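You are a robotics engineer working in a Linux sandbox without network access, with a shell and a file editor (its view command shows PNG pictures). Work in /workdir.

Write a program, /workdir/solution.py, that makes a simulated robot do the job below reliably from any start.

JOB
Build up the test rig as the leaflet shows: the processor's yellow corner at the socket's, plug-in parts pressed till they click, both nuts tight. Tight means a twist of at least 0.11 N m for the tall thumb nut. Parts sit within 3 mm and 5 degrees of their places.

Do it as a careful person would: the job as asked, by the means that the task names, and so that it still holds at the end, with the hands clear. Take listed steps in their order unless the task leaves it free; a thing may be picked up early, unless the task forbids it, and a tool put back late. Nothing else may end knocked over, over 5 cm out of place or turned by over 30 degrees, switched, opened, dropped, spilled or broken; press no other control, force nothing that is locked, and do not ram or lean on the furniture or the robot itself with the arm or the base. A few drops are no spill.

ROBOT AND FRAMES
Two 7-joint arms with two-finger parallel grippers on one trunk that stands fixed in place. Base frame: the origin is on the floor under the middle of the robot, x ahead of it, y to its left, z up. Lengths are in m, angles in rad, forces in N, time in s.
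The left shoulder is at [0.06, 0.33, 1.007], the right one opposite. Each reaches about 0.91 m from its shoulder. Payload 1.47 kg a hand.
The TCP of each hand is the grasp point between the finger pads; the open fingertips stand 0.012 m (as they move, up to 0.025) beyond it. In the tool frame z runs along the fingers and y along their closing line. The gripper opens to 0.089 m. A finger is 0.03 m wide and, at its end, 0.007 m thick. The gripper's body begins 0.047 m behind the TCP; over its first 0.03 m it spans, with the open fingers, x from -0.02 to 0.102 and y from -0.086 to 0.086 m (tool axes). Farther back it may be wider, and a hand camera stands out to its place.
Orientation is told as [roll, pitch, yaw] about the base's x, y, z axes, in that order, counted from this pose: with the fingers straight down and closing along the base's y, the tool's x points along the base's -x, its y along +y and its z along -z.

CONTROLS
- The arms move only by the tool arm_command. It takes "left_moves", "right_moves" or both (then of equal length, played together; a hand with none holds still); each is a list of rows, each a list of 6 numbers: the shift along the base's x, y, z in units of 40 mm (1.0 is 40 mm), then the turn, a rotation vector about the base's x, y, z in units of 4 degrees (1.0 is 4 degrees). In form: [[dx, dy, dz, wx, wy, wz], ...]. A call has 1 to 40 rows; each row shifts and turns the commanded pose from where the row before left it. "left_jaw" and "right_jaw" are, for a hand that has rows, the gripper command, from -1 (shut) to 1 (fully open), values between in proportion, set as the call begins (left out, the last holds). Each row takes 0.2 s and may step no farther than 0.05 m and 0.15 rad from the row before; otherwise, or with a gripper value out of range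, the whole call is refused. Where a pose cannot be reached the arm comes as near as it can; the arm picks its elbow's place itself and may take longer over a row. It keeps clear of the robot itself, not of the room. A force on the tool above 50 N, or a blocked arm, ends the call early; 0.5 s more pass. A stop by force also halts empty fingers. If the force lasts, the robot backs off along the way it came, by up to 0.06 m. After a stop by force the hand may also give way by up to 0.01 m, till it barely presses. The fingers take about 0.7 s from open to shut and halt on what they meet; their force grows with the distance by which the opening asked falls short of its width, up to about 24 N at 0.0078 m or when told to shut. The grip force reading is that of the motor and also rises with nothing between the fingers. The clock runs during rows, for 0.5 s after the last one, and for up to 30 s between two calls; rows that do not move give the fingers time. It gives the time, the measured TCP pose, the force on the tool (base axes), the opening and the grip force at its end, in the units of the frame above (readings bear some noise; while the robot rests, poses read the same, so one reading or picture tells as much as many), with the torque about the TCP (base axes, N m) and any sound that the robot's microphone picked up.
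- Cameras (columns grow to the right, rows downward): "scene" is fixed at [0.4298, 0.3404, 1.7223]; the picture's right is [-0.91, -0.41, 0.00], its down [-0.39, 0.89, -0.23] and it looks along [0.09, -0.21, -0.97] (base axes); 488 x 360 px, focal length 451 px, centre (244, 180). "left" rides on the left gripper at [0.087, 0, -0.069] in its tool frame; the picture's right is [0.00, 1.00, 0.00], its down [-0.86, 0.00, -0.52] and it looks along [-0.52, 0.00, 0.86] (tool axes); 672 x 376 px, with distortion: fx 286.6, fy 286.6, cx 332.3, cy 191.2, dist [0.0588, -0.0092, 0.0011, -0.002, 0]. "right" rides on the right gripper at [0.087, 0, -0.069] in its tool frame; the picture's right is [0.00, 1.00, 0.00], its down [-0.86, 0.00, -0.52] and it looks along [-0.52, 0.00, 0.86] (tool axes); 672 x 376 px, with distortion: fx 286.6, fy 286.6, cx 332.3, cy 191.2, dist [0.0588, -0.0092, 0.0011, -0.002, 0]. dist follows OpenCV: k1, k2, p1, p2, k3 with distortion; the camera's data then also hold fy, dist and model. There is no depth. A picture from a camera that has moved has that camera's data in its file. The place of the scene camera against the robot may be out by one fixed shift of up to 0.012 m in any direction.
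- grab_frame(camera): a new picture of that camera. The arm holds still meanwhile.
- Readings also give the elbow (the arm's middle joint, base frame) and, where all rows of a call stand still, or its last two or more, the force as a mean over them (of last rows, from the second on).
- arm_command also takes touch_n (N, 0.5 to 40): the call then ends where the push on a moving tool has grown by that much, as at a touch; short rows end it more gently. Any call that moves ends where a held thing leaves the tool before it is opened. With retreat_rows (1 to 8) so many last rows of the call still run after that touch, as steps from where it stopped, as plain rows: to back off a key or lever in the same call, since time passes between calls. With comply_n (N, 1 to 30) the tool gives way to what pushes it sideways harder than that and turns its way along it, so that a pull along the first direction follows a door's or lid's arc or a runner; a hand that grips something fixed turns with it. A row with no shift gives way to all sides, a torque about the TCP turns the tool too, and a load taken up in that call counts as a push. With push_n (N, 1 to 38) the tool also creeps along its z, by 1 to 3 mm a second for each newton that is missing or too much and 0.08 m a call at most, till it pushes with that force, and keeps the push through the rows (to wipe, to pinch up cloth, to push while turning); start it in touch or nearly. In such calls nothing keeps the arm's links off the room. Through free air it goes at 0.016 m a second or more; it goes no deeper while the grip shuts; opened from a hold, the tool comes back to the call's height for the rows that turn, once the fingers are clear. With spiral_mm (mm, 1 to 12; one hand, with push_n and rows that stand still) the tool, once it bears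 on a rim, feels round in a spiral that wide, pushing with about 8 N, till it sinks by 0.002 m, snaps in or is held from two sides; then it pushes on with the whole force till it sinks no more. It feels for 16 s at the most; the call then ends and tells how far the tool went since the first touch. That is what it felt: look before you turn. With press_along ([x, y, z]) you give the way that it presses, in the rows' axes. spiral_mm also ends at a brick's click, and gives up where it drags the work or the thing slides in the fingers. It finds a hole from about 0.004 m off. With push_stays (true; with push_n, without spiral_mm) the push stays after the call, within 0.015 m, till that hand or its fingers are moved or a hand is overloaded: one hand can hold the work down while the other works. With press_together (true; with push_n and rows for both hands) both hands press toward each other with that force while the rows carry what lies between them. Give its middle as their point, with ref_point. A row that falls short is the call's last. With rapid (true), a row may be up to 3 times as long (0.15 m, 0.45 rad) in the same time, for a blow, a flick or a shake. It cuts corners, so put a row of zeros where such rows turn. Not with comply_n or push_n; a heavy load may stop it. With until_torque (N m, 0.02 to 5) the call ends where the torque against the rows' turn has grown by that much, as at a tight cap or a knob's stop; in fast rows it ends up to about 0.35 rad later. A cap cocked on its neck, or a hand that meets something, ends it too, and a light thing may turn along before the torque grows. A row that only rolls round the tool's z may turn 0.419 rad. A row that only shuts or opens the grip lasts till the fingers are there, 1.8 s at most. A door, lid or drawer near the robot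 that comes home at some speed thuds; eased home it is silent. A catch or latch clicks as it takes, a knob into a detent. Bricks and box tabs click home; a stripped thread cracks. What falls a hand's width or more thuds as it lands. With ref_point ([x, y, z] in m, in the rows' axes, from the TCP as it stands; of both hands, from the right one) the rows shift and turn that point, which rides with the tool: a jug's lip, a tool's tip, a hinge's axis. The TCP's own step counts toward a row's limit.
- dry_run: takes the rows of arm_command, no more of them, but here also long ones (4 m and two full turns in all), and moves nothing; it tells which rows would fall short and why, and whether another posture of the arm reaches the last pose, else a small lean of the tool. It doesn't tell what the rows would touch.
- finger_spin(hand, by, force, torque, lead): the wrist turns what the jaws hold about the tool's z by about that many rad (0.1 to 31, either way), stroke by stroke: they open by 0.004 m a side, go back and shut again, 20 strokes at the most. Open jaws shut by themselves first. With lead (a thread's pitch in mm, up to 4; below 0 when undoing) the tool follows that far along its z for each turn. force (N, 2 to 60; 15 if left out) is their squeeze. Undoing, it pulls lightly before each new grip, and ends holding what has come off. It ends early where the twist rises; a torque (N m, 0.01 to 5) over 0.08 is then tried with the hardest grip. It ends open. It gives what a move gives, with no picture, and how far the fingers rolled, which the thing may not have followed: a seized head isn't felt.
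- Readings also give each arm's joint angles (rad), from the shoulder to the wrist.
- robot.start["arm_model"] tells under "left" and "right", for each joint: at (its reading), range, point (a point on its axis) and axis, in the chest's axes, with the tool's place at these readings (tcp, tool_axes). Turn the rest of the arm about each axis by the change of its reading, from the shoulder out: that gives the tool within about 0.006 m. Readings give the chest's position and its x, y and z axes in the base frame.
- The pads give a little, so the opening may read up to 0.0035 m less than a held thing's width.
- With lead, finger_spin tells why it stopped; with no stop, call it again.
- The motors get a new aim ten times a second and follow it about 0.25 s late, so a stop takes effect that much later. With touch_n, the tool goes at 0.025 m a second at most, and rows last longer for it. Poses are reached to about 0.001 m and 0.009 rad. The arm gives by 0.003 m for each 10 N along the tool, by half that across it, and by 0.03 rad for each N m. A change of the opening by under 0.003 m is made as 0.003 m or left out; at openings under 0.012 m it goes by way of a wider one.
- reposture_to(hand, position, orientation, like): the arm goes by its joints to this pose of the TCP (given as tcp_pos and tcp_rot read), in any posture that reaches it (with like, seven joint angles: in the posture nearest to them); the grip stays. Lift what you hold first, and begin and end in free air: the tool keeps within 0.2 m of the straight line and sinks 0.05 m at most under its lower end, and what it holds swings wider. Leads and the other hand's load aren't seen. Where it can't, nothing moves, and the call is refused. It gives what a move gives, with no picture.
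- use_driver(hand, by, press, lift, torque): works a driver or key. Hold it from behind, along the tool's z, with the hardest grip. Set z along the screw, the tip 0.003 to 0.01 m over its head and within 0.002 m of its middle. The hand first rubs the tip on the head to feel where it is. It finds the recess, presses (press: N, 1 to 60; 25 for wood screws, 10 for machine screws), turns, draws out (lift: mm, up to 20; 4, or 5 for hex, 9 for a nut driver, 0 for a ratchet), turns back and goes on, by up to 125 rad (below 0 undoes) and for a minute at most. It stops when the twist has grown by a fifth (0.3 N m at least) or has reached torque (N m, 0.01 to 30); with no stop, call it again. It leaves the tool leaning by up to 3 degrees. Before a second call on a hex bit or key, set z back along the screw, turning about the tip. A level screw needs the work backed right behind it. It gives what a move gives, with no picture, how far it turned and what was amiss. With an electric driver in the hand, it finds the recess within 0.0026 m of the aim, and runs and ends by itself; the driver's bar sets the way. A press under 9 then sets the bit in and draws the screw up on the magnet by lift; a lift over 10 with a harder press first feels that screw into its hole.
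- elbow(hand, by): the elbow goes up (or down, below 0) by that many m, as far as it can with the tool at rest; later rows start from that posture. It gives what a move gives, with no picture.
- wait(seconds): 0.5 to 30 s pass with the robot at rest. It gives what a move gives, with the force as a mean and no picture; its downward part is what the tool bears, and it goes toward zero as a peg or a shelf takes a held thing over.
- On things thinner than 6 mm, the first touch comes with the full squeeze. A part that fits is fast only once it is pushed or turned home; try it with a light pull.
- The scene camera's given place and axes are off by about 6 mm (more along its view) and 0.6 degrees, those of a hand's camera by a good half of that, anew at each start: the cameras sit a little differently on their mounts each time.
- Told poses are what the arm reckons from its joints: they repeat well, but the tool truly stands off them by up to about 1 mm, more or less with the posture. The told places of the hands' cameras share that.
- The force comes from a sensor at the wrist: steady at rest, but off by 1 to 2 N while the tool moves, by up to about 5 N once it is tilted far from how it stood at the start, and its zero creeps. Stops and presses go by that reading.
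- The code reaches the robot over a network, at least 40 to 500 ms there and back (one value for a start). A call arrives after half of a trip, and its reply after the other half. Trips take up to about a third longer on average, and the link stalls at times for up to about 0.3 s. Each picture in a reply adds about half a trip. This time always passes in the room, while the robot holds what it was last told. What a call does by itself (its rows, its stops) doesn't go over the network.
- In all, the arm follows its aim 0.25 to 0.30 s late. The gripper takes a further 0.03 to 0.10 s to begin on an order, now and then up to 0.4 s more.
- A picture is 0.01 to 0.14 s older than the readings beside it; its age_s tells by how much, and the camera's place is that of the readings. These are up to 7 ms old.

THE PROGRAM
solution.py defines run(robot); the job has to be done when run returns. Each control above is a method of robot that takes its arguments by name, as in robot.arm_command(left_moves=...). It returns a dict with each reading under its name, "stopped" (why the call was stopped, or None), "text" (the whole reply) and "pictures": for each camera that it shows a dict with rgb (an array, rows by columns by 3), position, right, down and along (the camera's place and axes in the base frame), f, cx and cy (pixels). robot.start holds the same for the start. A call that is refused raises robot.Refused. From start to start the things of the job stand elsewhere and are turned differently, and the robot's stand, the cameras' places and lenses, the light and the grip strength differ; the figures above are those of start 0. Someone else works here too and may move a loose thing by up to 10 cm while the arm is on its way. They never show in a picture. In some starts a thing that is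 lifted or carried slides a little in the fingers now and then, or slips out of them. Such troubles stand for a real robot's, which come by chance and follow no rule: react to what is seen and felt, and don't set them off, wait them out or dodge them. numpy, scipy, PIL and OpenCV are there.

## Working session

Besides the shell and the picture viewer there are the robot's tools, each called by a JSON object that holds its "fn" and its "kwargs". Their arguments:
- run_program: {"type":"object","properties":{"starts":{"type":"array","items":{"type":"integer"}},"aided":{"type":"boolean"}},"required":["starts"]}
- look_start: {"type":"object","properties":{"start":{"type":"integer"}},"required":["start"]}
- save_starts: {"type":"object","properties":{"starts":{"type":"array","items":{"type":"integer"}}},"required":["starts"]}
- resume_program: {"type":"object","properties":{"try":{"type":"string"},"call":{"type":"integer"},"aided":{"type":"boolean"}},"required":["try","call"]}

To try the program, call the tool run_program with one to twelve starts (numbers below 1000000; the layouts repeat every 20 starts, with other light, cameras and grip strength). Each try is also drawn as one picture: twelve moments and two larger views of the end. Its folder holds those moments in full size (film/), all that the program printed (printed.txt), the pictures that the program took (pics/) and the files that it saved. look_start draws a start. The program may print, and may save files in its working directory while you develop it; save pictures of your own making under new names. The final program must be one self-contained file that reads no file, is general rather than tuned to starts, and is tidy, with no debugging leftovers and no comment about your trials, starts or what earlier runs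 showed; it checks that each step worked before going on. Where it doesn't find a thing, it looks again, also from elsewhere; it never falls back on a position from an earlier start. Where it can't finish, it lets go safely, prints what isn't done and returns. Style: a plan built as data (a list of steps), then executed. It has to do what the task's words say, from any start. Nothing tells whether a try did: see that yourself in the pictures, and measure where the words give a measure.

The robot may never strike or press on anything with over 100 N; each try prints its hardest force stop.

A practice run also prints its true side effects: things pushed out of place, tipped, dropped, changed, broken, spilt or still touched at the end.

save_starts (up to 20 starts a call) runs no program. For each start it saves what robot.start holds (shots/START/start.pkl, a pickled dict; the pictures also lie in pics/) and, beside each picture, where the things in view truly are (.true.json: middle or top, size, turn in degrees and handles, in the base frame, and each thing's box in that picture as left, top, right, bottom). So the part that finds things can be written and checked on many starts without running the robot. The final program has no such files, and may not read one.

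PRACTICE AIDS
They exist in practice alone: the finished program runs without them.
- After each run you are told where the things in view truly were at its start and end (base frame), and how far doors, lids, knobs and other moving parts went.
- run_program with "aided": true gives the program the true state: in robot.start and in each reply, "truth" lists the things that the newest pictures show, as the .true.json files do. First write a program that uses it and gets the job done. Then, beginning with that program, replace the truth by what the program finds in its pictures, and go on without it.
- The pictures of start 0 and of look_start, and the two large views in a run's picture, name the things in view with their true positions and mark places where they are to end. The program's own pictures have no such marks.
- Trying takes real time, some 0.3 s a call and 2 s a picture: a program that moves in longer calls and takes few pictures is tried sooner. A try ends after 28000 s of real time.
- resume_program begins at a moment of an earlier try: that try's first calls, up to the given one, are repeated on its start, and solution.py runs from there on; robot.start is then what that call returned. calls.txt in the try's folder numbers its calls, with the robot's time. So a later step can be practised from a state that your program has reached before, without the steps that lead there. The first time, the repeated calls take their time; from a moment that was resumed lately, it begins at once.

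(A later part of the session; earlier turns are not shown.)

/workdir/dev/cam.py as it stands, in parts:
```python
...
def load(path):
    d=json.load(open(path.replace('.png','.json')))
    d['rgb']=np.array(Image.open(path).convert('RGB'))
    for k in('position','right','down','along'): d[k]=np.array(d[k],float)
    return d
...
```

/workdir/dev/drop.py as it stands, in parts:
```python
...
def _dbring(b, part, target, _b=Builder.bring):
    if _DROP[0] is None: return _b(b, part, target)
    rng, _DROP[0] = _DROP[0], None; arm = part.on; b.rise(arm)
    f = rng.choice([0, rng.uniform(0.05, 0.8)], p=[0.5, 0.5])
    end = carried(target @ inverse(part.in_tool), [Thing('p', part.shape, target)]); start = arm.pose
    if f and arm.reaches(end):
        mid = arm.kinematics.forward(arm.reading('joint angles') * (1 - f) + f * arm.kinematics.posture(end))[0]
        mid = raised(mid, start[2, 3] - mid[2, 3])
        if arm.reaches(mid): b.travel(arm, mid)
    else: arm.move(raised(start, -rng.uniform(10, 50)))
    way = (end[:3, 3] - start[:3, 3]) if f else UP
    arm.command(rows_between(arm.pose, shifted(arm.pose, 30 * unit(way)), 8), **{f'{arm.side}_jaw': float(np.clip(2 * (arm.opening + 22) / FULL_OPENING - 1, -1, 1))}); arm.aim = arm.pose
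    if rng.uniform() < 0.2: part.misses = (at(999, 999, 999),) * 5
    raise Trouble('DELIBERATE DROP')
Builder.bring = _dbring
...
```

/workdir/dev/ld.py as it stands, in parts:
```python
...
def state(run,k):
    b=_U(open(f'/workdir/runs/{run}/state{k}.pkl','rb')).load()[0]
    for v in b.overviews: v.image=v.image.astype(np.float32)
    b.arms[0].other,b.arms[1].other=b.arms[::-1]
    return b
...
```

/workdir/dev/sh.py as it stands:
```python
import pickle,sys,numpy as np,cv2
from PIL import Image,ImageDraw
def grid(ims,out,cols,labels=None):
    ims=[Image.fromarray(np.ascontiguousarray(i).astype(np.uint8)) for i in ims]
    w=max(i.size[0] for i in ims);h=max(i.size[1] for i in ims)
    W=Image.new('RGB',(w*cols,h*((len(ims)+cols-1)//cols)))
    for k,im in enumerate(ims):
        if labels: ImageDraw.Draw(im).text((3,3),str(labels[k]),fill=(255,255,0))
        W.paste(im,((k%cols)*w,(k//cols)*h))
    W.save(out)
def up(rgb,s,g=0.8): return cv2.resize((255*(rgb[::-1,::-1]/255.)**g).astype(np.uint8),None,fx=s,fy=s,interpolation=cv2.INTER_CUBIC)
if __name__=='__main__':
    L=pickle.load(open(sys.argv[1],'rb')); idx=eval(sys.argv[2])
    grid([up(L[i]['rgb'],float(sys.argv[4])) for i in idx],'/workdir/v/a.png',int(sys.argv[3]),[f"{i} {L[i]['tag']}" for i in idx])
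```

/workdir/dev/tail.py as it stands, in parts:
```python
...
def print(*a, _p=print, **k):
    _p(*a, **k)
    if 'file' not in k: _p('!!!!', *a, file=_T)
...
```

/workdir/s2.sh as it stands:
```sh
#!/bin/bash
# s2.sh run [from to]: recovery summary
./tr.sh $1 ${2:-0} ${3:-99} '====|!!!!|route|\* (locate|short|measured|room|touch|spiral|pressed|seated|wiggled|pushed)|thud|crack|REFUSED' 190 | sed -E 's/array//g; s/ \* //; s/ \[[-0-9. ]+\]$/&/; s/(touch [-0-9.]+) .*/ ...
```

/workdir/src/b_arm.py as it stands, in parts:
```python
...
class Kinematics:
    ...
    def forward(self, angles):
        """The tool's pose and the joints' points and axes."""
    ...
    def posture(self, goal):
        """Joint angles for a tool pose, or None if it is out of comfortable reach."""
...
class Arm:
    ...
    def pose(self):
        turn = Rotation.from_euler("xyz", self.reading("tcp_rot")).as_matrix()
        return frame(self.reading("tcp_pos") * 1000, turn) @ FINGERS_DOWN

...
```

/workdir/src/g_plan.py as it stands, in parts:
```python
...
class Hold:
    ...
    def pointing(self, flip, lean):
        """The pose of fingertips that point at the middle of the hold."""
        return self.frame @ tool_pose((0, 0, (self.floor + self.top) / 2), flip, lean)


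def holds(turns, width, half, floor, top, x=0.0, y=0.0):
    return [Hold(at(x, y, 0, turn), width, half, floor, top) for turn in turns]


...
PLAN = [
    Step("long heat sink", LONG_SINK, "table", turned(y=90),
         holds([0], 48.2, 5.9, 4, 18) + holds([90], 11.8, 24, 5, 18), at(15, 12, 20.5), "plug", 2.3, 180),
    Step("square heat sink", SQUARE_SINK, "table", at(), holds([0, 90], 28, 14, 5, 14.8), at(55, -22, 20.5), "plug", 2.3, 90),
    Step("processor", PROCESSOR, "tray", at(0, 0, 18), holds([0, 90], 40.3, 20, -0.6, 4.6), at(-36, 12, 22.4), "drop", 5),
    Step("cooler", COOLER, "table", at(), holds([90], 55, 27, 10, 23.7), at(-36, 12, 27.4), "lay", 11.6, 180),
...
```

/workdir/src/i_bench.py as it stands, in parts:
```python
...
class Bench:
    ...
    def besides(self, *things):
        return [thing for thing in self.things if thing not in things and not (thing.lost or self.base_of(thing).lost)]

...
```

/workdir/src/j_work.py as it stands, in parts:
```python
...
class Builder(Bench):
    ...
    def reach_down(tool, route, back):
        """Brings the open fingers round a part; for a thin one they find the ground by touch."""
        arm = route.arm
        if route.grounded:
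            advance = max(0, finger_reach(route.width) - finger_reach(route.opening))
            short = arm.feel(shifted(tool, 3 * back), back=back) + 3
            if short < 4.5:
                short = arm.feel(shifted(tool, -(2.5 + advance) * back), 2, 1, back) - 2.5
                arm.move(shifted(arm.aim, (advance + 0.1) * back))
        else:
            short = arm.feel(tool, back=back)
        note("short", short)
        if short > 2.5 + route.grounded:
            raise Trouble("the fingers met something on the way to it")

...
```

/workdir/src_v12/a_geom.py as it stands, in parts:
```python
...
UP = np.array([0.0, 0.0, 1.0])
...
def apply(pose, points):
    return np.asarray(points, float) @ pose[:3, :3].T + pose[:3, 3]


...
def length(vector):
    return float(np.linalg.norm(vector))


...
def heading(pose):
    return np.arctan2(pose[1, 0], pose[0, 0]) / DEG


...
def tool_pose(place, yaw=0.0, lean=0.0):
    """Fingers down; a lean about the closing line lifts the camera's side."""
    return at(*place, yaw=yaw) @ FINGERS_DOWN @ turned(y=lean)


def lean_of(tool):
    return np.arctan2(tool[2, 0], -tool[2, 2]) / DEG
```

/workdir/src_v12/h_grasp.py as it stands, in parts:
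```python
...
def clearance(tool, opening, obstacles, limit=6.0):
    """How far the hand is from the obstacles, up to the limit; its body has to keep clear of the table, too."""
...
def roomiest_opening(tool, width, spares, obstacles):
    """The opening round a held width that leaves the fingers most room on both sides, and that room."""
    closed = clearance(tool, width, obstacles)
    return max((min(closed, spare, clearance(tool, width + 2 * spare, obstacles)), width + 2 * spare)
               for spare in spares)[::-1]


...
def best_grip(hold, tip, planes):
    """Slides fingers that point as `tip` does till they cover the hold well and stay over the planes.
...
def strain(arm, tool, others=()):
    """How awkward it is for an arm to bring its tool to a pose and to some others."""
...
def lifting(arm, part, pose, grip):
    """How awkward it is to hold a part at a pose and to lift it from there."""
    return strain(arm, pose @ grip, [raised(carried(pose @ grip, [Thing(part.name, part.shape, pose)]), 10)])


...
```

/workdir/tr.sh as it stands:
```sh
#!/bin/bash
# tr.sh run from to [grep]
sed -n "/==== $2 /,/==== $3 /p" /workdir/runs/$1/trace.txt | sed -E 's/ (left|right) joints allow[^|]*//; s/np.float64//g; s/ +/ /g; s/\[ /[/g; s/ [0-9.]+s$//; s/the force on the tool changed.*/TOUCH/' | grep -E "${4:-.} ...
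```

```bash
cd /workdir; ./s2.sh 015_start4 9 | cut -c1-250; grep -l "==== 13" runs/0{08,09,10}*start4/trace.txt; ./tr.sh 010_start4 13 14 route; ./tr.sh 009_start4 13 14 route;  for s in 5 7; do echo "#### $s"; ./s2.sh 015_start$s '[0-9]*' | sed -E 's/, \(\[[^]]*\]\), \(\[[^]]*\]\)\)//g; s/route //; s/.slant., //g; s/the fingers //; s/DELIBERATE //' | cut -c1-170 | grep -v 'is not where it was'; done | head -c 14000
```

```text
==== 9 clock module (call 371)
 route take install ('l', (0.9), 'w5.2/19.2', '', 'slant', 0, 0, ([-2., 0., 36.]), ([0., 0., -1.])) | short 0.16
!!!! clock module: DELIBERATE DROP
locate#163 q0.91 s190132 [609.36 257.27 749.7 ] tilt 91
locate#178 q0.90 s201525 [609.48 257.21 750.07] tilt 91
 route take set_down ('l', (5.8), 'w35.4/45.4', 'g', 'slant', 12, 15, ([24., -4., 17.]), ([-1. , -0.3, 0. ])) | short -0.75
locate#185 q0.93 s240583 [444.96 24.97 741.55] tilt 90
 route take hand_over install ('l', (7.5), 'w23.7/33.7', 'g', 'slant', 0, 70, ([20., -0., 11.]), ([-1., 0., 0.])) ('r', (2.9), 'w5.2/15.2', '', 'slant', 90, 20, ([-2., 0., 51. | short 1.1 | measured 0.8 [-0.37 0.59 -0.04 -0.41 -0.63 -0.69] | room 3.2
==== 13 graphics card (call 477)
!!!! FAILED graphics card there is no way to move it
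!!!! cpu 301
#### 5

==== 7 first memory module (call 38)
 take install ('l', (1.0), 'w5.7/19.7', '', 0, 0 | short -0.13 | heard: thud
!!!! first memory module: DROP
locate#30 q0.94 s4131480 [556.22 -10.99 774.81] tilt 92
 take hand_over install ('r', (3.9), 'w34.2/44.2', '', 0, 72 ('l', (0.7), 'w5.7/15.7', '', 92, 0, ([0., 1., 38 | short -0.45 | measured 0.82 [-0.07 0.96 0.38 -1.08 -0.53 
==== 8 second memory module (call 103)
 take install ('l', (1.5), 'w5.7/19.7', '', 0, 0 | short -0.68
!!!! second memory module: DROP
locate#55 q0.96 s4125306 [580.42 183.57 756.88] tilt 89
 take hand_over install ('l', (4.6), 'w34.1/44.1', '', 12, 69 ('r', (1.0), 'w5.7/15.7', '', 89, 0, ([0., 1.,  | short 0.0 | measured 0.79 [-1.23 -0.34 1.16 -1. 0.04 -0.04
==== 9 clock module (call 167)
 take install ('l', (1.0), 'w5.2/19.2', '', 0, 0 | short -0.08
!!!! clock module: DROP
locate#80 q0.86 s188244 [490.49 152.14 749.37] tilt 90
 take hand_over install ('l', (8.3), 'w23.7/33.7', 'g', 12, 59 ('r', (2.8), 'w5.2/15.2', '', 90, 20, ([-2., 0. | short -0.65 | measured 0.79 [-0.33 0.01 -0.47 -1.37 0.6 0
==== 10 code display (call 237)
 take install ('l', (0.9), 'w5.8/19.8', '', 0, 0 | short -0.26
!!!! code display: DROP
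locate#105 q0.81 s209789 [504.88 220.56 754. ] tilt 90
 take hand_over install ('l', (7.5), 'w17.2/22.2', 'g', 19, 70 ('r', (0.7), 'w5.8/15.8', '', 90, 0, ([-2., 0., 3 | short 0.36 | measured 0.75 [-1.27 0.59 0.21 -2.1 -0.75 
==== 13 graphics card (call 308)
 take install ('l', (0.9), 'w12.6/26.6', '', 0, 0 | short 0.43
!!!! graphics card: DROP
locate#130 q0.72 s426903 [677.65 174.36 772.92] tilt 43
!!!! graphics card: it offers no grip
locate#131 q0.72 s341203 [677.66 174.06 773.06] tilt 43
 take set_down ('l', (14.4), 'w3.0/13.0', 'g', 24, 50 | short -0.67
!!!! graphics card: did not close on it
locate#138 q0.73 s316508 [676.17 174.66 773.3 ] tilt 43
!!!! graphics card: it offers no grip
locate#139 q0.73 s329040 [676.09 174.41 773.14] tilt 43
 take set_down ('l', (23.0), 'w3.1/13.1', 'g', 24, 50 | short -2.47
!!!! graphics card: did not close on it
locate#146 q0.70 s301133 [675.44 174.83 773.14] tilt 43
 push_aside ('l', (16.2), 'w0.0/0.0', 'g', 0, 0 | pushed 20.59
locate#149 q0.57 s389272 [685.49 177.56 773.58] tilt 42
 take set_down ('l', (12.6), 'w3.0/8.0', '', 48, 25 | short 6.9
!!!! graphics card: met something on the way to it
locate#156 q0.71 s401676 [685.1 176.19 774. ] tilt 42
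 take set_down ('l', (14.5), 'w3.0/13.0', 'g', 24, 50 | short -0.63
!!!! graphics card: did not close on it
locate#163 q0.75 s354443 [684.86 176.26 773.03] tilt 43
 take set_down ('l', (16.6), 'w3.1/13.1', 'g', 24, 50 | short -0.35
!!!! graphics card: did not close on it
locate#170 q0.67 s262513 [683.35 176.36 773. ] tilt 43
 take set_down ('l', (27.0), 'w3.1/13.1', 'g', 24, 50 | short -1.89
!!!! graphics card: did not close on it
locate#177 q0.59 s196975 [682.26 176.85 773.2 ] tilt 43
 take set_down ('l', (24.1), 'w8.2/18.2', 'g', 24, 50 | short 5.94
!!!! graphics card: met something on the way to it
locate#184 q0.62 s216711 [682.53 176.85 773.19] tilt 43
!!!! graphics card: it offers no grip
locate#185 q0.57 s186447 [682.2 177.15 772.96] tilt 43
 take set_down ('l', (15.1), 'w8.2/18.2', 'g', 24, 50 | short 4.62
!!!! graphics card: met something on the way to it
locate#192 q0.54 s204531 [680.57 177.73 772.57] tilt 39
 take set_down ('l', (15.2), 'w8.7/18.7', '', 24, 50
!!!! graphics card: the hand met something
!!!! FAILED graphics card 14 attempts failed
==== 14 network card (call 640)
 take install ('l', (0.7), 'w2.7/16.7', '', 1, 0 | short 28.92
!!!! network card: met something on the way to it
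 take install ('l', (0.7), 'w2.7/16.7', '', 0, 0 | short 27.35
!!!! network card: met something on the way to it
 take install ('l', (1.7), 'w1.6/11.6', '', 0, 0 | short 9.39
!!!! network card: met something on the way to it
 take install ('l', (1.9), 'w1.6/11.6', '', 0, 0 | short 8.52
!!!! network card: met something on the way to it
 take install ('l', (3.0), 'w62.5/72.5', '', 12, 12 | short 15.48
!!!! network card: met something on the way to it
!!!! FAILED network card there is no way to move it
==== 15 flash drive (call 744)
 take install ('l', (1.6), 'w4.6/18.6', '', 10, 10 | short 0.49
!!!! flash drive: DROP
locate#233 q0.92 s599021 [664.35 65.66 756.27] tilt 111
 take hand_over install ('l', (3.5), 'w21.5/31.5', '', 0, 91 ('r', (0.5), 'w4.6/14.6', '', 111, 0, ([0., 0., 79 | short 0.02 | REFUSED reposture_to it found no way there;
!!!! cpu 757
#### 7

==== 7 first memory module (call 38)
 take install ('l', (0.7), 'w5.7/19.7', '', 0, 0 | short -0.58 | heard: thud
!!!! first memory module: DROP
locate#30 q0.91 s2333878 [648.37 143.49 766.41] tilt 104
locate#45 q0.91 s2935777 [648.35 143.58 766.79] tilt 105
 take hand_over install ('l', (4.3), 'w33.7/43.7', '', 0, 85 ('r', (0.7), 'w5.7/15.7', '', 105, 0, ([-0., -1., | short -0.07 | REFUSED reposture_to it found no way there;
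==== 8 second memory module (call 113)
 take install ('l', (1.3), 'w5.7/19.7', '', 0, 0 | short 0.4
!!!! second memory module: DROP
locate#70 q0.97 s155557 [634.94 281.5 764.69] tilt 1
!!!! second memory module: it offers no grip
locate#71 q0.93 s144089 [634.83 281.45 764.88] tilt 1
 take install ('l', (1.2), 'w5.7/19.7', '', 1, 0 | short -0.43 | touch 0.79 | pressed -0.61
==== 9 clock module (call 171)
 take install ('l', (0.9), 'w5.2/19.2', '', 0, 0 | short 0.46
!!!! clock module: DROP
locate#89 q0.88 s177023 [508.85 30.5 763.73] tilt 103
locate#104 q0.88 s182867 [508.77 30.49 763.76] tilt 103
 take hand_over install ('r', (7.8), 'w23.7/33.7', 'g', 14, 71 ('l', (1.4), 'w5.2/15.2', '', 103, 0, ([-2., 0., 48. | short 1.64
!!!! clock module: did not close on it
locate#111 q0.87 s144313 [504.12 21.83 764.51] tilt 107
 take hand_over install ('r', (7.8), 'w14.2/24.2', '', 13, 99 ('l', (0.8), 'w5.2/15.2', '', 107, 0, ([-2., 0., | short 0.03
!!!! clock module: it slipped out of the fingers
locate#118 q0.85 s133052 [504.42 18.94 764.03] tilt 105
 take hand_over install ('r', (8.4), 'w8.4/13.4', 'g', 12, 85 ('l', (2.2), 'w5.2/15.2', '', 105, 0, ([-2., 0., | short 2.28
!!!! clock module: did not close on it
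locate#125 q0.88 s161066 [508.35 22.31 763.57] tilt 104
 take hand_over install ('r', (13.9), 'w8.2/13.2', 'g', 12, 84 ('l', (2.2), 'w5.2/15.2', '', 104, 0, ([-2., 0.
locate#132 q0.88 s162669 [508.51 22.21 764.02] tilt 104
 take hand_over install ('r', (12.6), 'w8.2/13.2', 'g', 12, 84 ('l', (2.2), 'w5.2/15.2', '', 104, 0, ([-2., 0.
locate#139 q0.88 s170946 [508.38 22.16 764.04] tilt 104
 take hand_over install ('r', (15.5), 'w8.2/13.2', 'g', 12, 84 ('l', (2.2), 'w5.2/15.2', '', 104, 0, ([-2., 0.
locate#144 q0.88 s156740 [508.18 22.13 763.63] tilt 104
 take hand_over install ('r', (15.1), 'w8.2/13.2', 'g', 12, 83 ('l', (2.2), 'w5.2/15.2', '', 104, 0, ([-2., 0.
locate#151 q0.88 s165433 [508.18 22.15 764.08] tilt 104
 take hand_over install ('r', (12.7), 'w8.2/13.2', 'g', 12, 84 ('l', (2.2), 'w5.2/15.2', '', 104, 0, ([-2., 0.
locate#158 q0.88 s167584 [508.41 22.39 763.89] tilt 104
 take hand_over install ('r', (13.7), 'w8.2/13.2', 'g', 12, 84 ('l', (2.2), 'w5.2/15.2', '', 104, 0, ([-2., 0.
locate#163 q0.88 s159381 [508.19 22.36 763.74] tilt 104
 take hand_over install ('r', (13.4), 'w8.2/13.2', 'g', 12, 84 ('l', (2.2), 'w5.2/15.2', '', 104, 0, ([-2., 0.
locate#170 q0.88 s161476 [508.35 22.33 764.04] tilt 104
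 take hand_over install ('r', (12.0), 'w8.2/13.2', 'g', 12, 84 ('l', (2.2), 'w5.2/15.2', '', 104, 0, ([-2., 0.
locate#177 q0.88 s160184 [508.48 22.18 763.74] tilt 104
 take hand_over install ('r', (12.8), 'w8.2/13.2', 'g', 12, 84 ('l', (2.2), 'w5.2/15.2', '', 104, 0, ([-2., 0.
locate#184 q0.88 s158089 [508.45 22.2 763.78] tilt 104
 take hand_over install ('r', (12.8), 'w8.2/13.2', 'g', 12, 84 ('l', (2.2), 'w5.2/15.2', '', 104, 0, ([-2., 0.
!!!! FAILED clock module 14 attempts failed
==== 10 code display (call 471)
 take install ('l', (0.8), 'w5.8/19.8', '', 0, 0 | short 0.41 | heard: thud
!!!! code display: DROP
locate#197 q0.85 s184233 [554.14 284.43 751.45] tilt 91
locate#212 q0.83 s244549 [554.13 284.04 751.15] tilt 91
 take hand_over install ('l', (7.9), 'w25.6/35.6', 'g', 12, 60 ('r', (3.2), 'w5.8/15.8', '', 91, 20, ([-2., 1. | short -0.42 | measured 0.69 [0.05 0.25 0.2 0.17 -0.05 0.1
==== 13 graphics card (call 546)
 take install ('l', (6.1), 'w12.6/26.6', '', 30, 30 | short 0.3 | heard: thud
!!!! graphics card: DROP
locate#237 q0.72 s2712798 [748.6 178.93 753.13] tilt 88
 take hand_over install ('l', (5.7), 'w14.3/24.3', '', 12, 58 ('r', (2.4), 'w12.6/22.6', '', 90, 20, ([-6., - | short 7.24
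!!!! graphics card: met something on the way to it
locate#244 q0.78 s2543349 [748.82 178.75 752.97] tilt 88
 take hand_over install ('l', (7.9), 'w14.3/24.3', '', 12, 58 ('r', (2.4), 'w12.6/22.6', '', 90, 20, ([-6., - | short 5.35
!!!! graphics card: met something on the way to it
locate#251 q0.78 s2417332 [748.8 178.81 752.92] tilt 88
 take hand_over install ('l', (8.5), 'w14.3/24.3', '', 12, 58 ('r', (2.4), 'w12.6/22.6', '', 90, 20, ([-6., - | short 7.2
!!!! graphics card: met something on the way to it
locate#258 q0.79 s2631826 [750.1 178.36 752.82] tilt 88
 take hand_over install ('l', (10.9), 'w14.3/24.3', '', 12, 59 ('r', (2.4), 'w12.6/22.6', '', 90, 20, ([-6.,  | short 5.32
!!!! graphics card: met something on the way to it
locate#265 q0.79 s2548647 [750.09 178.1 752.9 ] tilt 88
 take hand_over install ('r', (11.2), 'w64.2/69.2', 'g', 48, 83 ('l', (1.5), 'w12.6/22.6', '', 87, 20, ([-5., | short 2.19 | measured 0.85 [0.36 -0.23 -0.03 -0.13 0.24 -0
==== 14 network card (call 735)
 take install ('l', (0.7), 'w2.7/16.7', '', 1, 0 | short -0.77 | heard: thud
!!!! network card: DROP
locate#290 q0.77 s288788 [691.28 265.83 759.67] tilt 90
locate#307 q0.79 s940301 [691.05 266.54 758.99] tilt 91
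 take hand_over install ('l', (5.8), 'w18.5/28.5', '', 12, 59 ('r', (2.5), 'w2.7/12.7', '', 91, 20, ([-1., -1 | short 0.62 | measured 0.73 [-0.6 0.12 0.19 0.51 -0.17 0.16
==== 15 flash drive (call 805)
 take install ('l', (1.1), 'w4.6/18.6', '', 5, 5 | short 0.76
!!!! flash drive: DROP
locate#332 q0.95 s658952 [728.72 242.24 756.64] tilt 98
!!!! flash drive: it offers no grip
locate#333 q0.95 s661558 [728.89 242.44 756.89] tilt 98
 take hand_over install ('l', (3.5), 'w21.5/31.5', '', 12, 90 ('r', (0.6), 'w4.6/14.6', '', 98, 0, ([0., 0., 79 | short -0.14 | REFUSED reposture_to it found no way there
!!!! cpu 771grep: runs/008*start4/trace.txt: No such file or directory
grep: runs/009*start4/trace.txt: No such file or directory
sed: can't read /workdir/runs/009_start4/trace.txt: No such file or directory
```

```bash
cd /workdir/dev; cat > x4.py <<'E'
exec(open('/workdir/dev/ld.py').read())
b=state('015_start4',13);st=PLAN[13];p=b.parts[st.name];O=[*b.besides(p),b.easel]
print(p.middle,b.easel.pose[:2,3],heading(b.easel.pose),b.rig.pose[:2,3],[a.kinematics.shoulder for a in b.arms])
h=st.holds[0]
for flip in (0,180):
  for ang in range(-25,51,5):
    tip=h.pointing(flip,ang);grip,area=best_grip(h,tip,[(UP,h.floor)])
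    t=p.pose@grip;seat=b.rig.pose@st.seat
    print(flip,ang,round(lean_of(t)),round(area),t[:3,3].round(),[round(lifting(a,p,p.pose,grip),1) for a in b.arms],[round(strain(a,t),1) for a in b.arms[:1]],[round(x,1) for x in roomiest_opening(t,h.width,(7,4,2.5),O)],round(clearance(t,20,[b.easel],50)),'| seat',[round(lifting(a,p,seat,grip),1) for a in b.arms],[round(x,1) for x in roomiest_opening(seat@grip,h.width,(4,2.5),O)],round(clearance(seat@grip,20,[b.easel],50)))
E
python x4.py | sed 's/np.float64//g'
```

```text
[765.14 304.19 781.92] [852. 110.] 8.0 [596.67  76.62] [array([  59.97,  330.12, 1007.1 ]), array([  60.23, -329.88, 1007.1 ])]
0 -25 -25 466 [764. 304. 814.] [inf, inf] [inf] [26.6, 6.0] 24 | seat [inf, inf] [20.6, 4] 50
0 -20 -20 527 [764. 304. 812.] [inf, inf] [(1.0)] [26.6, 6.0] 27 | seat [inf, inf] [20.6, 4] 50
0 -15 -15 575 [764. 305. 810.] [inf, inf] [(0.5)] [26.6, 6.0] 27 | seat [inf, inf] [20.6, 4] 50
0 -10 -10 605 [764. 307. 809.] [inf, inf] [(0.4)] [26.6, 6.0] 27 | seat [(0.5), inf] [20.6, 4] 50
0 -5 -5 629 [764. 308. 808.] [inf, inf] [(0.3)] [26.6, 6.0] 26 | seat [(0.2), inf] [20.6, 4] 50
0 0 0 680 [764. 309. 807.] [inf, inf] [(0.3)] [26.6, 6.0] 23 | seat [(0.2), inf] [20.6, 4] 50
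0 5 5 629 [764. 308. 808.] [inf, inf] [(0.3)] [26.6, 6.0] 23 | seat [(0.1), inf] [20.6, 4] 50
0 10 10 605 [764. 310. 809.] [inf, inf] [(0.3)] [26.6, 6.0] 22 | seat [(0.1), inf] [20.6, 4] 50
0 15 15 575 [764. 311. 810.] [inf, inf] [(0.3)] [26.6, 6.0] 23 | seat [(0.1), inf] [20.6, 4] 50
0 20 20 527 [764. 312. 812.] [inf, inf] [(0.3)] [26.6, 6.0] 24 | seat [(0.1), inf] [20.6, 4] 50
0 25 25 466 [764. 313. 814.] [inf, inf] [(0.3)] [26.6, 6.0] 26 | seat [(0.1), inf] [20.6, 4] 50
0 30 30 456 [764. 317. 814.] [inf, inf] [(0.4)] [26.6, 6.0] 27 | seat [(0.1), inf] [20.6, 4] 50
0 35 35 507 [764. 323. 812.] [inf, inf] [(0.8)] [26.6, 6.0] 27 | seat [(0.1), inf] [20.6, 4] 50
0 40 40 548 [764. 327. 811.] [inf, inf] [inf] [26.6, 6.0] 27 | seat [(0.1), inf] [20.6, 4] 50
0 45 45 541 [764. 329. 810.] [inf, inf] [inf] [26.6, 6.0] 27 | seat [(0.1), inf] [20.6, 4] 50
0 50 50 534 [764. 330. 809.] [inf, inf] [inf] [26.6, 6.0] 30 | seat [(0.1), inf] [20.6, 4] 50
180 -25 -25 466 [764. 313. 814.] [inf, inf] [(0.3)] [26.6, 6.0] 26 | seat [(0.1), inf] [20.6, 4] 50
180 -20 -20 527 [764. 312. 812.] [inf, inf] [(0.3)] [26.6, 6.0] 24 | seat [(0.1), inf] [20.6, 4] 50
180 -15 -15 575 [764. 311. 810.] [inf, inf] [(0.3)] [26.6, 6.0] 23 | seat [(0.1), inf] [20.6, 4] 50
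180 -10 -10 605 [764. 310. 809.] [inf, inf] [(0.3)] [26.6, 6.0] 22 | seat [(0.1), inf] [20.6, 4] 50
180 -5 -5 629 [764. 308. 808.] [inf, inf] [(0.3)] [26.6, 6.0] 23 | seat [(0.1), inf] [20.6, 4] 50
180 0 0 680 [764. 307. 807.] [inf, inf] [(0.3)] [26.6, 6.0] 23 | seat [(0.2), inf] [20.6, 4] 50
180 5 5 629 [764. 308. 808.] [inf, inf] [(0.3)] [26.6, 6.0] 26 | seat [(0.2), inf] [20.6, 4] 50
180 10 10 605 [764. 307. 809.] [inf, inf] [(0.4)] [26.6, 6.0] 27 | seat [(0.5), inf] [20.6, 4] 50
180 15 15 575 [764. 305. 810.] [inf, inf] [(0.5)] [26.6, 6.0] 27 | seat [inf, inf] [20.6, 4] 50
180 20 20 527 [764. 304. 812.] [inf, inf] [(1.0)] [26.6, 6.0] 28 | seat [inf, inf] [20.6, 4] 50
180 25 25 466 [764. 304. 814.] [inf, inf] [inf] [26.6, 6.0] 32 | seat [inf, inf] [20.6, 4] 50
180 30 30 456 [764. 300. 814.] [inf, inf] [inf] [26.6, (5.6)] 32 | seat [inf, (0.6)] [20.6, 4] 50
180 35 35 507 [764. 294. 812.] [inf, inf] [inf] [17.6, 2.5] 30 | seat [inf, (0.4)] [20.6, 4] 50
180 40 40 548 [764. 290. 810.] [inf, inf] [inf] [17.6, (0.5)] 28 | seat [inf, (0.3)] [20.6, 4] 50
180 45 45 541 [764. 288. 810.] [inf, inf] [inf] [17.6, (-1.6)] 26 | seat [inf, (0.3)] [20.6, 4] 50
180 50 50 534 [764. 286. 809.] [inf, inf] [inf] [17.6, (-3.7)] 24 | seat [inf, (0.3)] [20.6, 4] 50
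```

View /workdir/runs/015_start4/film.png

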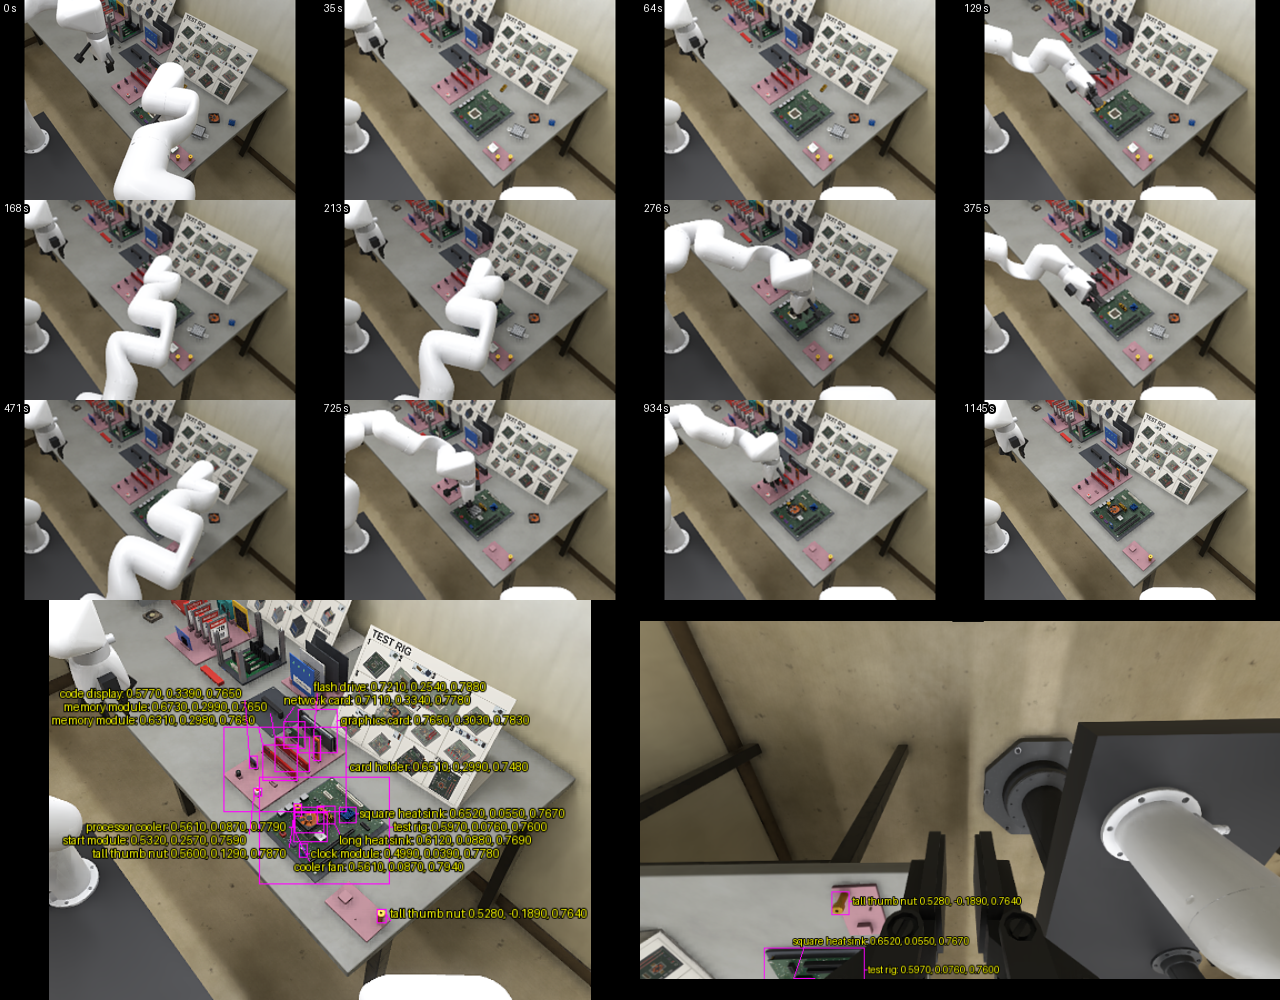

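```bash
cd /workdir/dev; cat > x4.py <<'E'
exec(open('/workdir/dev/ld.py').read())
b=state('015_start4',13);K=b.arms[0].kinematics;print(K.limits)
for e in (0.2,0.3,0.4,0.5,0.6,0.72,0.8,0.9,1.0):
    a=np.array([0,0.8,0,e,0,1.3,0]);pose,P,A=K.forward(a);print(e,length(apply(pose,(0,0,-247))-K.shoulder).round(1),end=' | ')
print()
for x in (740,750,760,770,780,790):
  print(x,[(z,None if (a:=K.posture(tool_pose((x,305,z),90))) is None else round(a[3],2)) for z in (808,880,900,920,940)])
print(P,A)
import pickle,json
for s in range(20):
    T=json.load(open(glob.glob(f'/workdir/shots/{s}/pics/*scene*.true.json')[0]))
    T=T if isinstance(T,list) else T.get('things',T)
    g={t['name']:t['centre'] for t in T}
    print(s,[(n[:6],round(np.hypot(c[0]-.06,abs(c[1])-.33)*1000)) for n,c in g.items() if np.hypot(c[0]-.06,abs(c[1])-.33)>.67],end='; ')
E
python x4.py | sed 's/np.float64//g'; grep -m3 'joints allow' ../runs/015_start7/trace.txt | cut -c1-400; ../tr.sh 015_start7 13 14 | head -20 | grep -v fit#
```

```text
[[-3.05  3.05]
 [-2.02  2.06]
 [-3.05  3.05]
 [-0.05  3.16]
 [-3.05  3.05]
 [-1.66  3.11]
 [-3.05  3.05]]
==== 13 graphics card (call 546)
 route take install ('l', (6.1), 'w12.6/26.6', '', 'slant', 30, 30, array([-5., 7., 67.]), array([-0. , -0.5, -0.9]))
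547 1355s arm_ r [487.9 65.1 878.7] F [0. 1.5 0.1] w 14.1 
548 1357s repo r [329.4 -479.9 1000.3] F [0.2 1.1 0.4] w 14.1 
549 1361s repo l [767.1 309.8 878.4] F [0.9 1.4 -1.5] w 36.0 
550 1362s arm_ l {'left_jaw': -0.4} [767.1 309.8 878.4] F [0.8 1.3 -1.3] w 26.9 
551 pic left ([0.767, 0.296, 0.783], -84.0, 2)
552 1364s arm_ l {'touch_n': 5} [765.1 308.6 860.3] F [0.6 1. -1.4] w 26.9 
553 pic left ([0.767, 0.296, 0.783], -84.0, 2)
554 1366s arm_ l {'touch_n': 5} [764.4 308.5 850.1] F [0.6 1.3 -1.5] w 26.9 
555 pic left ([0.767, 0.296, 0.783], -84.0, 2)
556 1368s arm_ l {'touch_n': 3.0} [764.3 308. 814.3] F [0.8 1.1 -1.8] w 26.9 
 * short 0.3
557 1369s arm_ l {'left_jaw': -1.0} [764.4 308.1 814.6] F [1.1 1.4 -1.5] w 12.8 Traceback (most recent call last):
  File "/workdir/dev/x4.py", line 4, in <module>
    a=np.array([0,0.8,0,e,0,1.3,0]);pose,P,A=K.forward(a);print(e,length(apply(pose,(0,0,-247))-K.shoulder).round(1),end=' | ')
                                                                  ^^^^^^^^^^^^^^^^^^^^^^^^^^^^^^^^^^^^^^^^^^^^^^^
AttributeError: 'float' object has no attribute 'round'
```

```bash
cd /workdir; ls; wc -l src/*; cat mk.sh; cat src/b_arm.py
```

```text
__pycache__
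dev
mk.sh
mkdrop.sh
pics
runs
s2.sh
shots
sm.sh
solution.py
src
src_v10
src_v11pre
src_v12
src_v8
start0
tab.py
tr.sh
v
   114 src/a_geom.py
   214 src/b_arm.py
    91 src/c_shapes.py
   127 src/d_models.py
   191 src/e_vision.py
    89 src/f_search.py
   222 src/f_stray.py
    73 src/g_plan.py
   184 src/h_grasp.py
   207 src/h_pinch.py
   272 src/i_bench.py
   407 src/j_work.py
  2191 total
#!/bin/bash
# usage: mk.sh [until] [state.pkl] | mk.sh final
cd /workdir
if [ "$1" = final ]; then cat src/*.py | grep -v '^ *note(' > solution.py; else
( cat src/*.py; sed "s#@UNTIL@#${1:-99}#; s#@STATE@#$2#" dev/tail.py ) > solution.py; fi
python -m py_compile solution.py && wc -l solution.py
# ---------------------------------------------------------------- arms

CAMERA_MOUNT = frame((87, 0, -69), np.array([[0, 1, 0], [-0.8563, 0, -0.5165], [-0.5165, 0, 0.8563]]).T)
FULL_OPENING = 88.9
STILL = [0.0] * 6


class Kinematics:
    """Elbow-up postures of one arm, from the joint model that the robot gives."""

    def __init__(self, model, chest):
        self.zero = np.array(model["at"])
        self.limits = np.array(model["range"])
        self.points = apply(chest, np.array(model["point"]) * 1000)
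        self.axes = np.array(model["axis"]) @ chest[:3, :3].T
        self.axes /= np.linalg.norm(self.axes, axis=1, keepdims=True)
        self.tool = chest @ frame(np.array(model["tcp"]) * 1000,
                                  Rotation.from_matrix(np.array(model["tool_axes"]).T).as_matrix())
        self.shoulder = self.points[0]
        self.mirror = np.sign(self.axes[0, 2])

    def forward(self, angles):
        """The tool's pose and the joints' points and axes."""
        chain, points, axes = np.eye(4), [], []
        for point, axis, change in zip(self.points, self.axes, angles - self.zero):
            points.append(apply(chain, point))
            axes.append(chain[:3, :3] @ axis)
            turn = rotation(axis * change)
            chain = chain @ frame(point - turn @ point, turn)
        return chain @ self.tool, np.array(points), np.array(axes)

    def posture(self, goal):
        """Joint angles for a tool pose, or None if it is out of comfortable reach."""
        wrist = apply(goal, (0, 0, -247)) - self.shoulder
        if length(wrist) > 730 or wrist[0] < 130:
            return None
        angles, free = self.first_guess(goal, np.arctan2(wrist[1], wrist[0])), [0, 1, 3, 4, 5, 6]
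        for _ in range(30):
            pose, points, axes = self.forward(angles)
            shift, turn = gap(pose, goal)
            error = np.r_[shift / 300, turn]
            if length(error) < 1e-3:
                angles[6] = wrap(angles[6])
                return angles if self.margin(angles) > 0 else None
            jacobian = np.c_[np.cross(axes, pose[:3, 3] - points) / 300, axes][free].T
            step = jacobian.T @ np.linalg.solve(jacobian @ jacobian.T + 1e-3 * np.eye(6), error)
            angles[free] += step / max(1, np.abs(step).max() / 0.5)
        return None

    def first_guess(self, goal, bearing):
        """A half-stretched arm whose three wrist joints, one by one, turn the tool toward the goal."""
        angles = np.array([self.mirror * bearing, 0.2, 0, 1.7, 0, 1.3, 0])
        for joint, column in ((4, 2), (5, 2), (6, 0)):
            pose, _, axes = self.forward(angles)
            now, wanted = np.cross(axes[joint], pose[:3, column]), np.cross(axes[joint], goal[:3, column])
            angles[joint] += np.arctan2(np.cross(now, wanted) @ axes[joint], now @ wanted)
        return angles

    def margin(self, angles):
        """How far, in rad, a posture is from a joint's end and from a straight elbow."""
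        room = np.minimum(angles - self.limits[:, 0], self.limits[:, 1] - angles)
        return min(np.delete(room, 3).min() - 0.15, room[3] - 0.06, angles[3] - 0.72)


def rows_between(pose, goal, step):
    shift, turn = gap(pose, goal)
    count = int(np.ceil(max(length(shift) / step, length(turn) / 0.12, 1)))
    return [list(np.r_[shift / 40, turn / (4 * DEG)] / count)] * count


class Arm:
    def __init__(self, link, side):
        start = link.robot.start
        chest = frame(np.array(start["chest position"]) * 1000, np.array(start["chest axes"]).T)
        self.link, self.side, self.other = link, side, None
        self.kinematics = Kinematics(start["arm_model"][side], chest)
        self.outward = 1 if side == "left" else -1
        self.parking = tool_pose((330, 480 * self.outward, 1000), -90 * self.outward)
        self.mount, self.balance, self.aim = CAMERA_MOUNT, np.ones(3), self.pose

    def reading(self, name):
        return np.array(self.link.reply[f"{self.side}_{name}"], float)

    @property
    def pose(self):
        turn = Rotation.from_euler("xyz", self.reading("tcp_rot")).as_matrix()
        return frame(self.reading("tcp_pos") * 1000, turn) @ FINGERS_DOWN

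    @property
    def opening(self):
        return float(self.reading("width")) * 1000

    def reaches(self, pose):
        return self.kinematics.posture(pose) is not None

    def is_near(self, pose):
        """Whether a pose is reached without much change of the present posture."""
        return self.reaches(pose) and np.abs(self.kinematics.posture(pose) - self.reading("joint angles")).max() < 1.3

    def look(self):
        picture = self.link.robot.grab_frame(camera=self.side)["pictures"][self.side]
        return View(picture, self.pose, self.opening, self.mount, self.balance)

    def even_out(self, view, places, percentile):
        """Sets the camera's gains so that the table, at places that are mostly bare, looks neutral."""
        pixels = view.project(places[None])
        gains = TABLE_GREY / np.percentile(view.sample(pixels)[view.shows(pixels)], percentile, axis=0)
        self.balance = self.balance * gains
        view.image *= np.float32(gains)

    def rows_to(self, goal, step):
        """Rows from the motors' aim, which is reckoned from earlier rows and drawn toward the readings."""
        shift, turn = gap(self.aim, self.pose)
        pull = 0.3 if length(shift) < 2.5 and length(turn) < DEG else 1
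        return rows_between(frame(self.aim[:3, 3] + pull * shift, rotation(pull * turn) @ self.aim[:3, :3]), goal, step)

    def command(self, rows, **options):
        """Plays rows; returns why they were stopped, or None."""
        return self.link.call("arm_command", **{f"{self.side}_moves": rows}, **options)["stopped"]

    def is_at(self, goal):
        return length(gap(self.pose, goal)[0]) < 4 and angle_between(self.pose, goal) < 2

    def move(self, goal, step=25.0):
        """A straight move through free air."""
        for _ in range(2):
            stopped = self.command(self.rows_to(goal, step) + [STILL])
            self.aim = self.pose if stopped else goal
            if stopped:
                raise Trouble(stopped)
            if self.is_at(goal):
                return
        raise Trouble(f"the {self.side} arm fell short")

    def settle(self, goal, tip):
        """Repeats a short move till a point that rides with the tool is over its goal."""
        for _ in range(4):
            if length((apply(goal, tip) - apply(self.pose, tip)) * (1, 1, 0.3)) < 0.45:
                return
            self.move(goal, 10)

    def feel(self, goal, force=3.0, step=5.0, back=UP):
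        """A slow move that ends at a touch; returns how far it stayed short of the goal, along `back`."""
        stopped = self.command(self.rows_to(goal, step), touch_n=force)
        short = gap(goal, self.pose)[0] @ back
        self.aim = shifted(goal, back * short if stopped else 0)
        return short

    def approach(self, goal, back=UP):
        """A move down among the things on the table."""
        if self.feel(goal, 5, 12, back) > 3:
            raise Trouble("the hand met something")

    def push(self, force, rows=(STILL,) * 8, **options):
        """Presses down, aiming a little at the shoulder because the arm gives outward."""
        inward = (self.kinematics.shoulder - self.pose[:3, 3]) * (1, 1, 0)
        self.command(list(rows), push_n=force, press_along=list(unit(0.3 * unit(inward) - UP)), **options)
        self.aim = self.pose

    def wiggle(self):
        """Works the tool to and fro along its pads under a light push."""
        along = self.pose[:3, 0] * 0.5 / 40
        self.push(5, [[*along * way, 0, 0, 0.08 * turn] for way, turn in zip(
            np.repeat([1, -1, 1], [5, 10, 5]), np.tile(np.repeat([1, -1, 1], [1, 2, 1]), 5) * 3)])

    def swing_to(self, goal):
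        """A move by the joints into the elbow-up posture, or by rows along that way."""
        angles = self.kinematics.posture(goal)
        if angles is None:
            raise Trouble(f"a pose is out of the {self.side} arm's reach")
        told = Rotation.from_matrix((goal @ FINGERS_DOWN @ turned(0.002, 0.002))[:3, :3]).as_euler("xyz")  # off gimbal lock
        try:
            stopped = self.link.call("reposture_to", hand=self.side, position=list(goal[:3, 3] / 1000),
                                     orientation=list(told), like=list(angles))["stopped"]
        except Refusal:
            way = [self.kinematics.forward(between)[0] for between in np.linspace(self.reading("joint angles"), angles, 4)]
            for pose in way[1:-1]:
                self.move(raised(pose, max(0, goal[2, 3] - pose[2, 3])))
            stopped = None
        self.aim = self.pose
        if stopped:
            raise Trouble(stopped)
        if not self.is_at(goal):
            self.move(goal)

    def sag(self, goal):
        """How far a swing to the goal would sink under its lower end."""
        start, end = self.reading("joint angles"), self.kinematics.posture(goal)
        if end is None:
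            return 0.0
        heights = [self.kinematics.forward(angles)[0][2, 3] for angles in np.linspace(start, end, 7)]
        return min(heights[0], heights[-1]) - min(heights)

    def grip(self, opening):
        self.command([STILL], **{f"{self.side}_jaw": float(np.clip(2 * opening / FULL_OPENING - 1, -1, 1))})


class Link:
    """The robot and its newest readings."""

    def __init__(self, robot):
        self.robot, self.reply, self.clicks = robot, robot.start, 0

    def call(self, control, **arguments):
        try:
            self.reply = getattr(self.robot, control)(**arguments)
        except self.robot.Refused as refusal:
            raise Refusal(f"{control} was refused: {refusal}") from None
        self.clicks += any(line.startswith("heard") and "snap" in line for line in self.reply["text"].splitlines())
        if "left the tool" in (self.reply["stopped"] or ""):
            raise Trouble("it slipped out of the fingers")
        return self.reply
```

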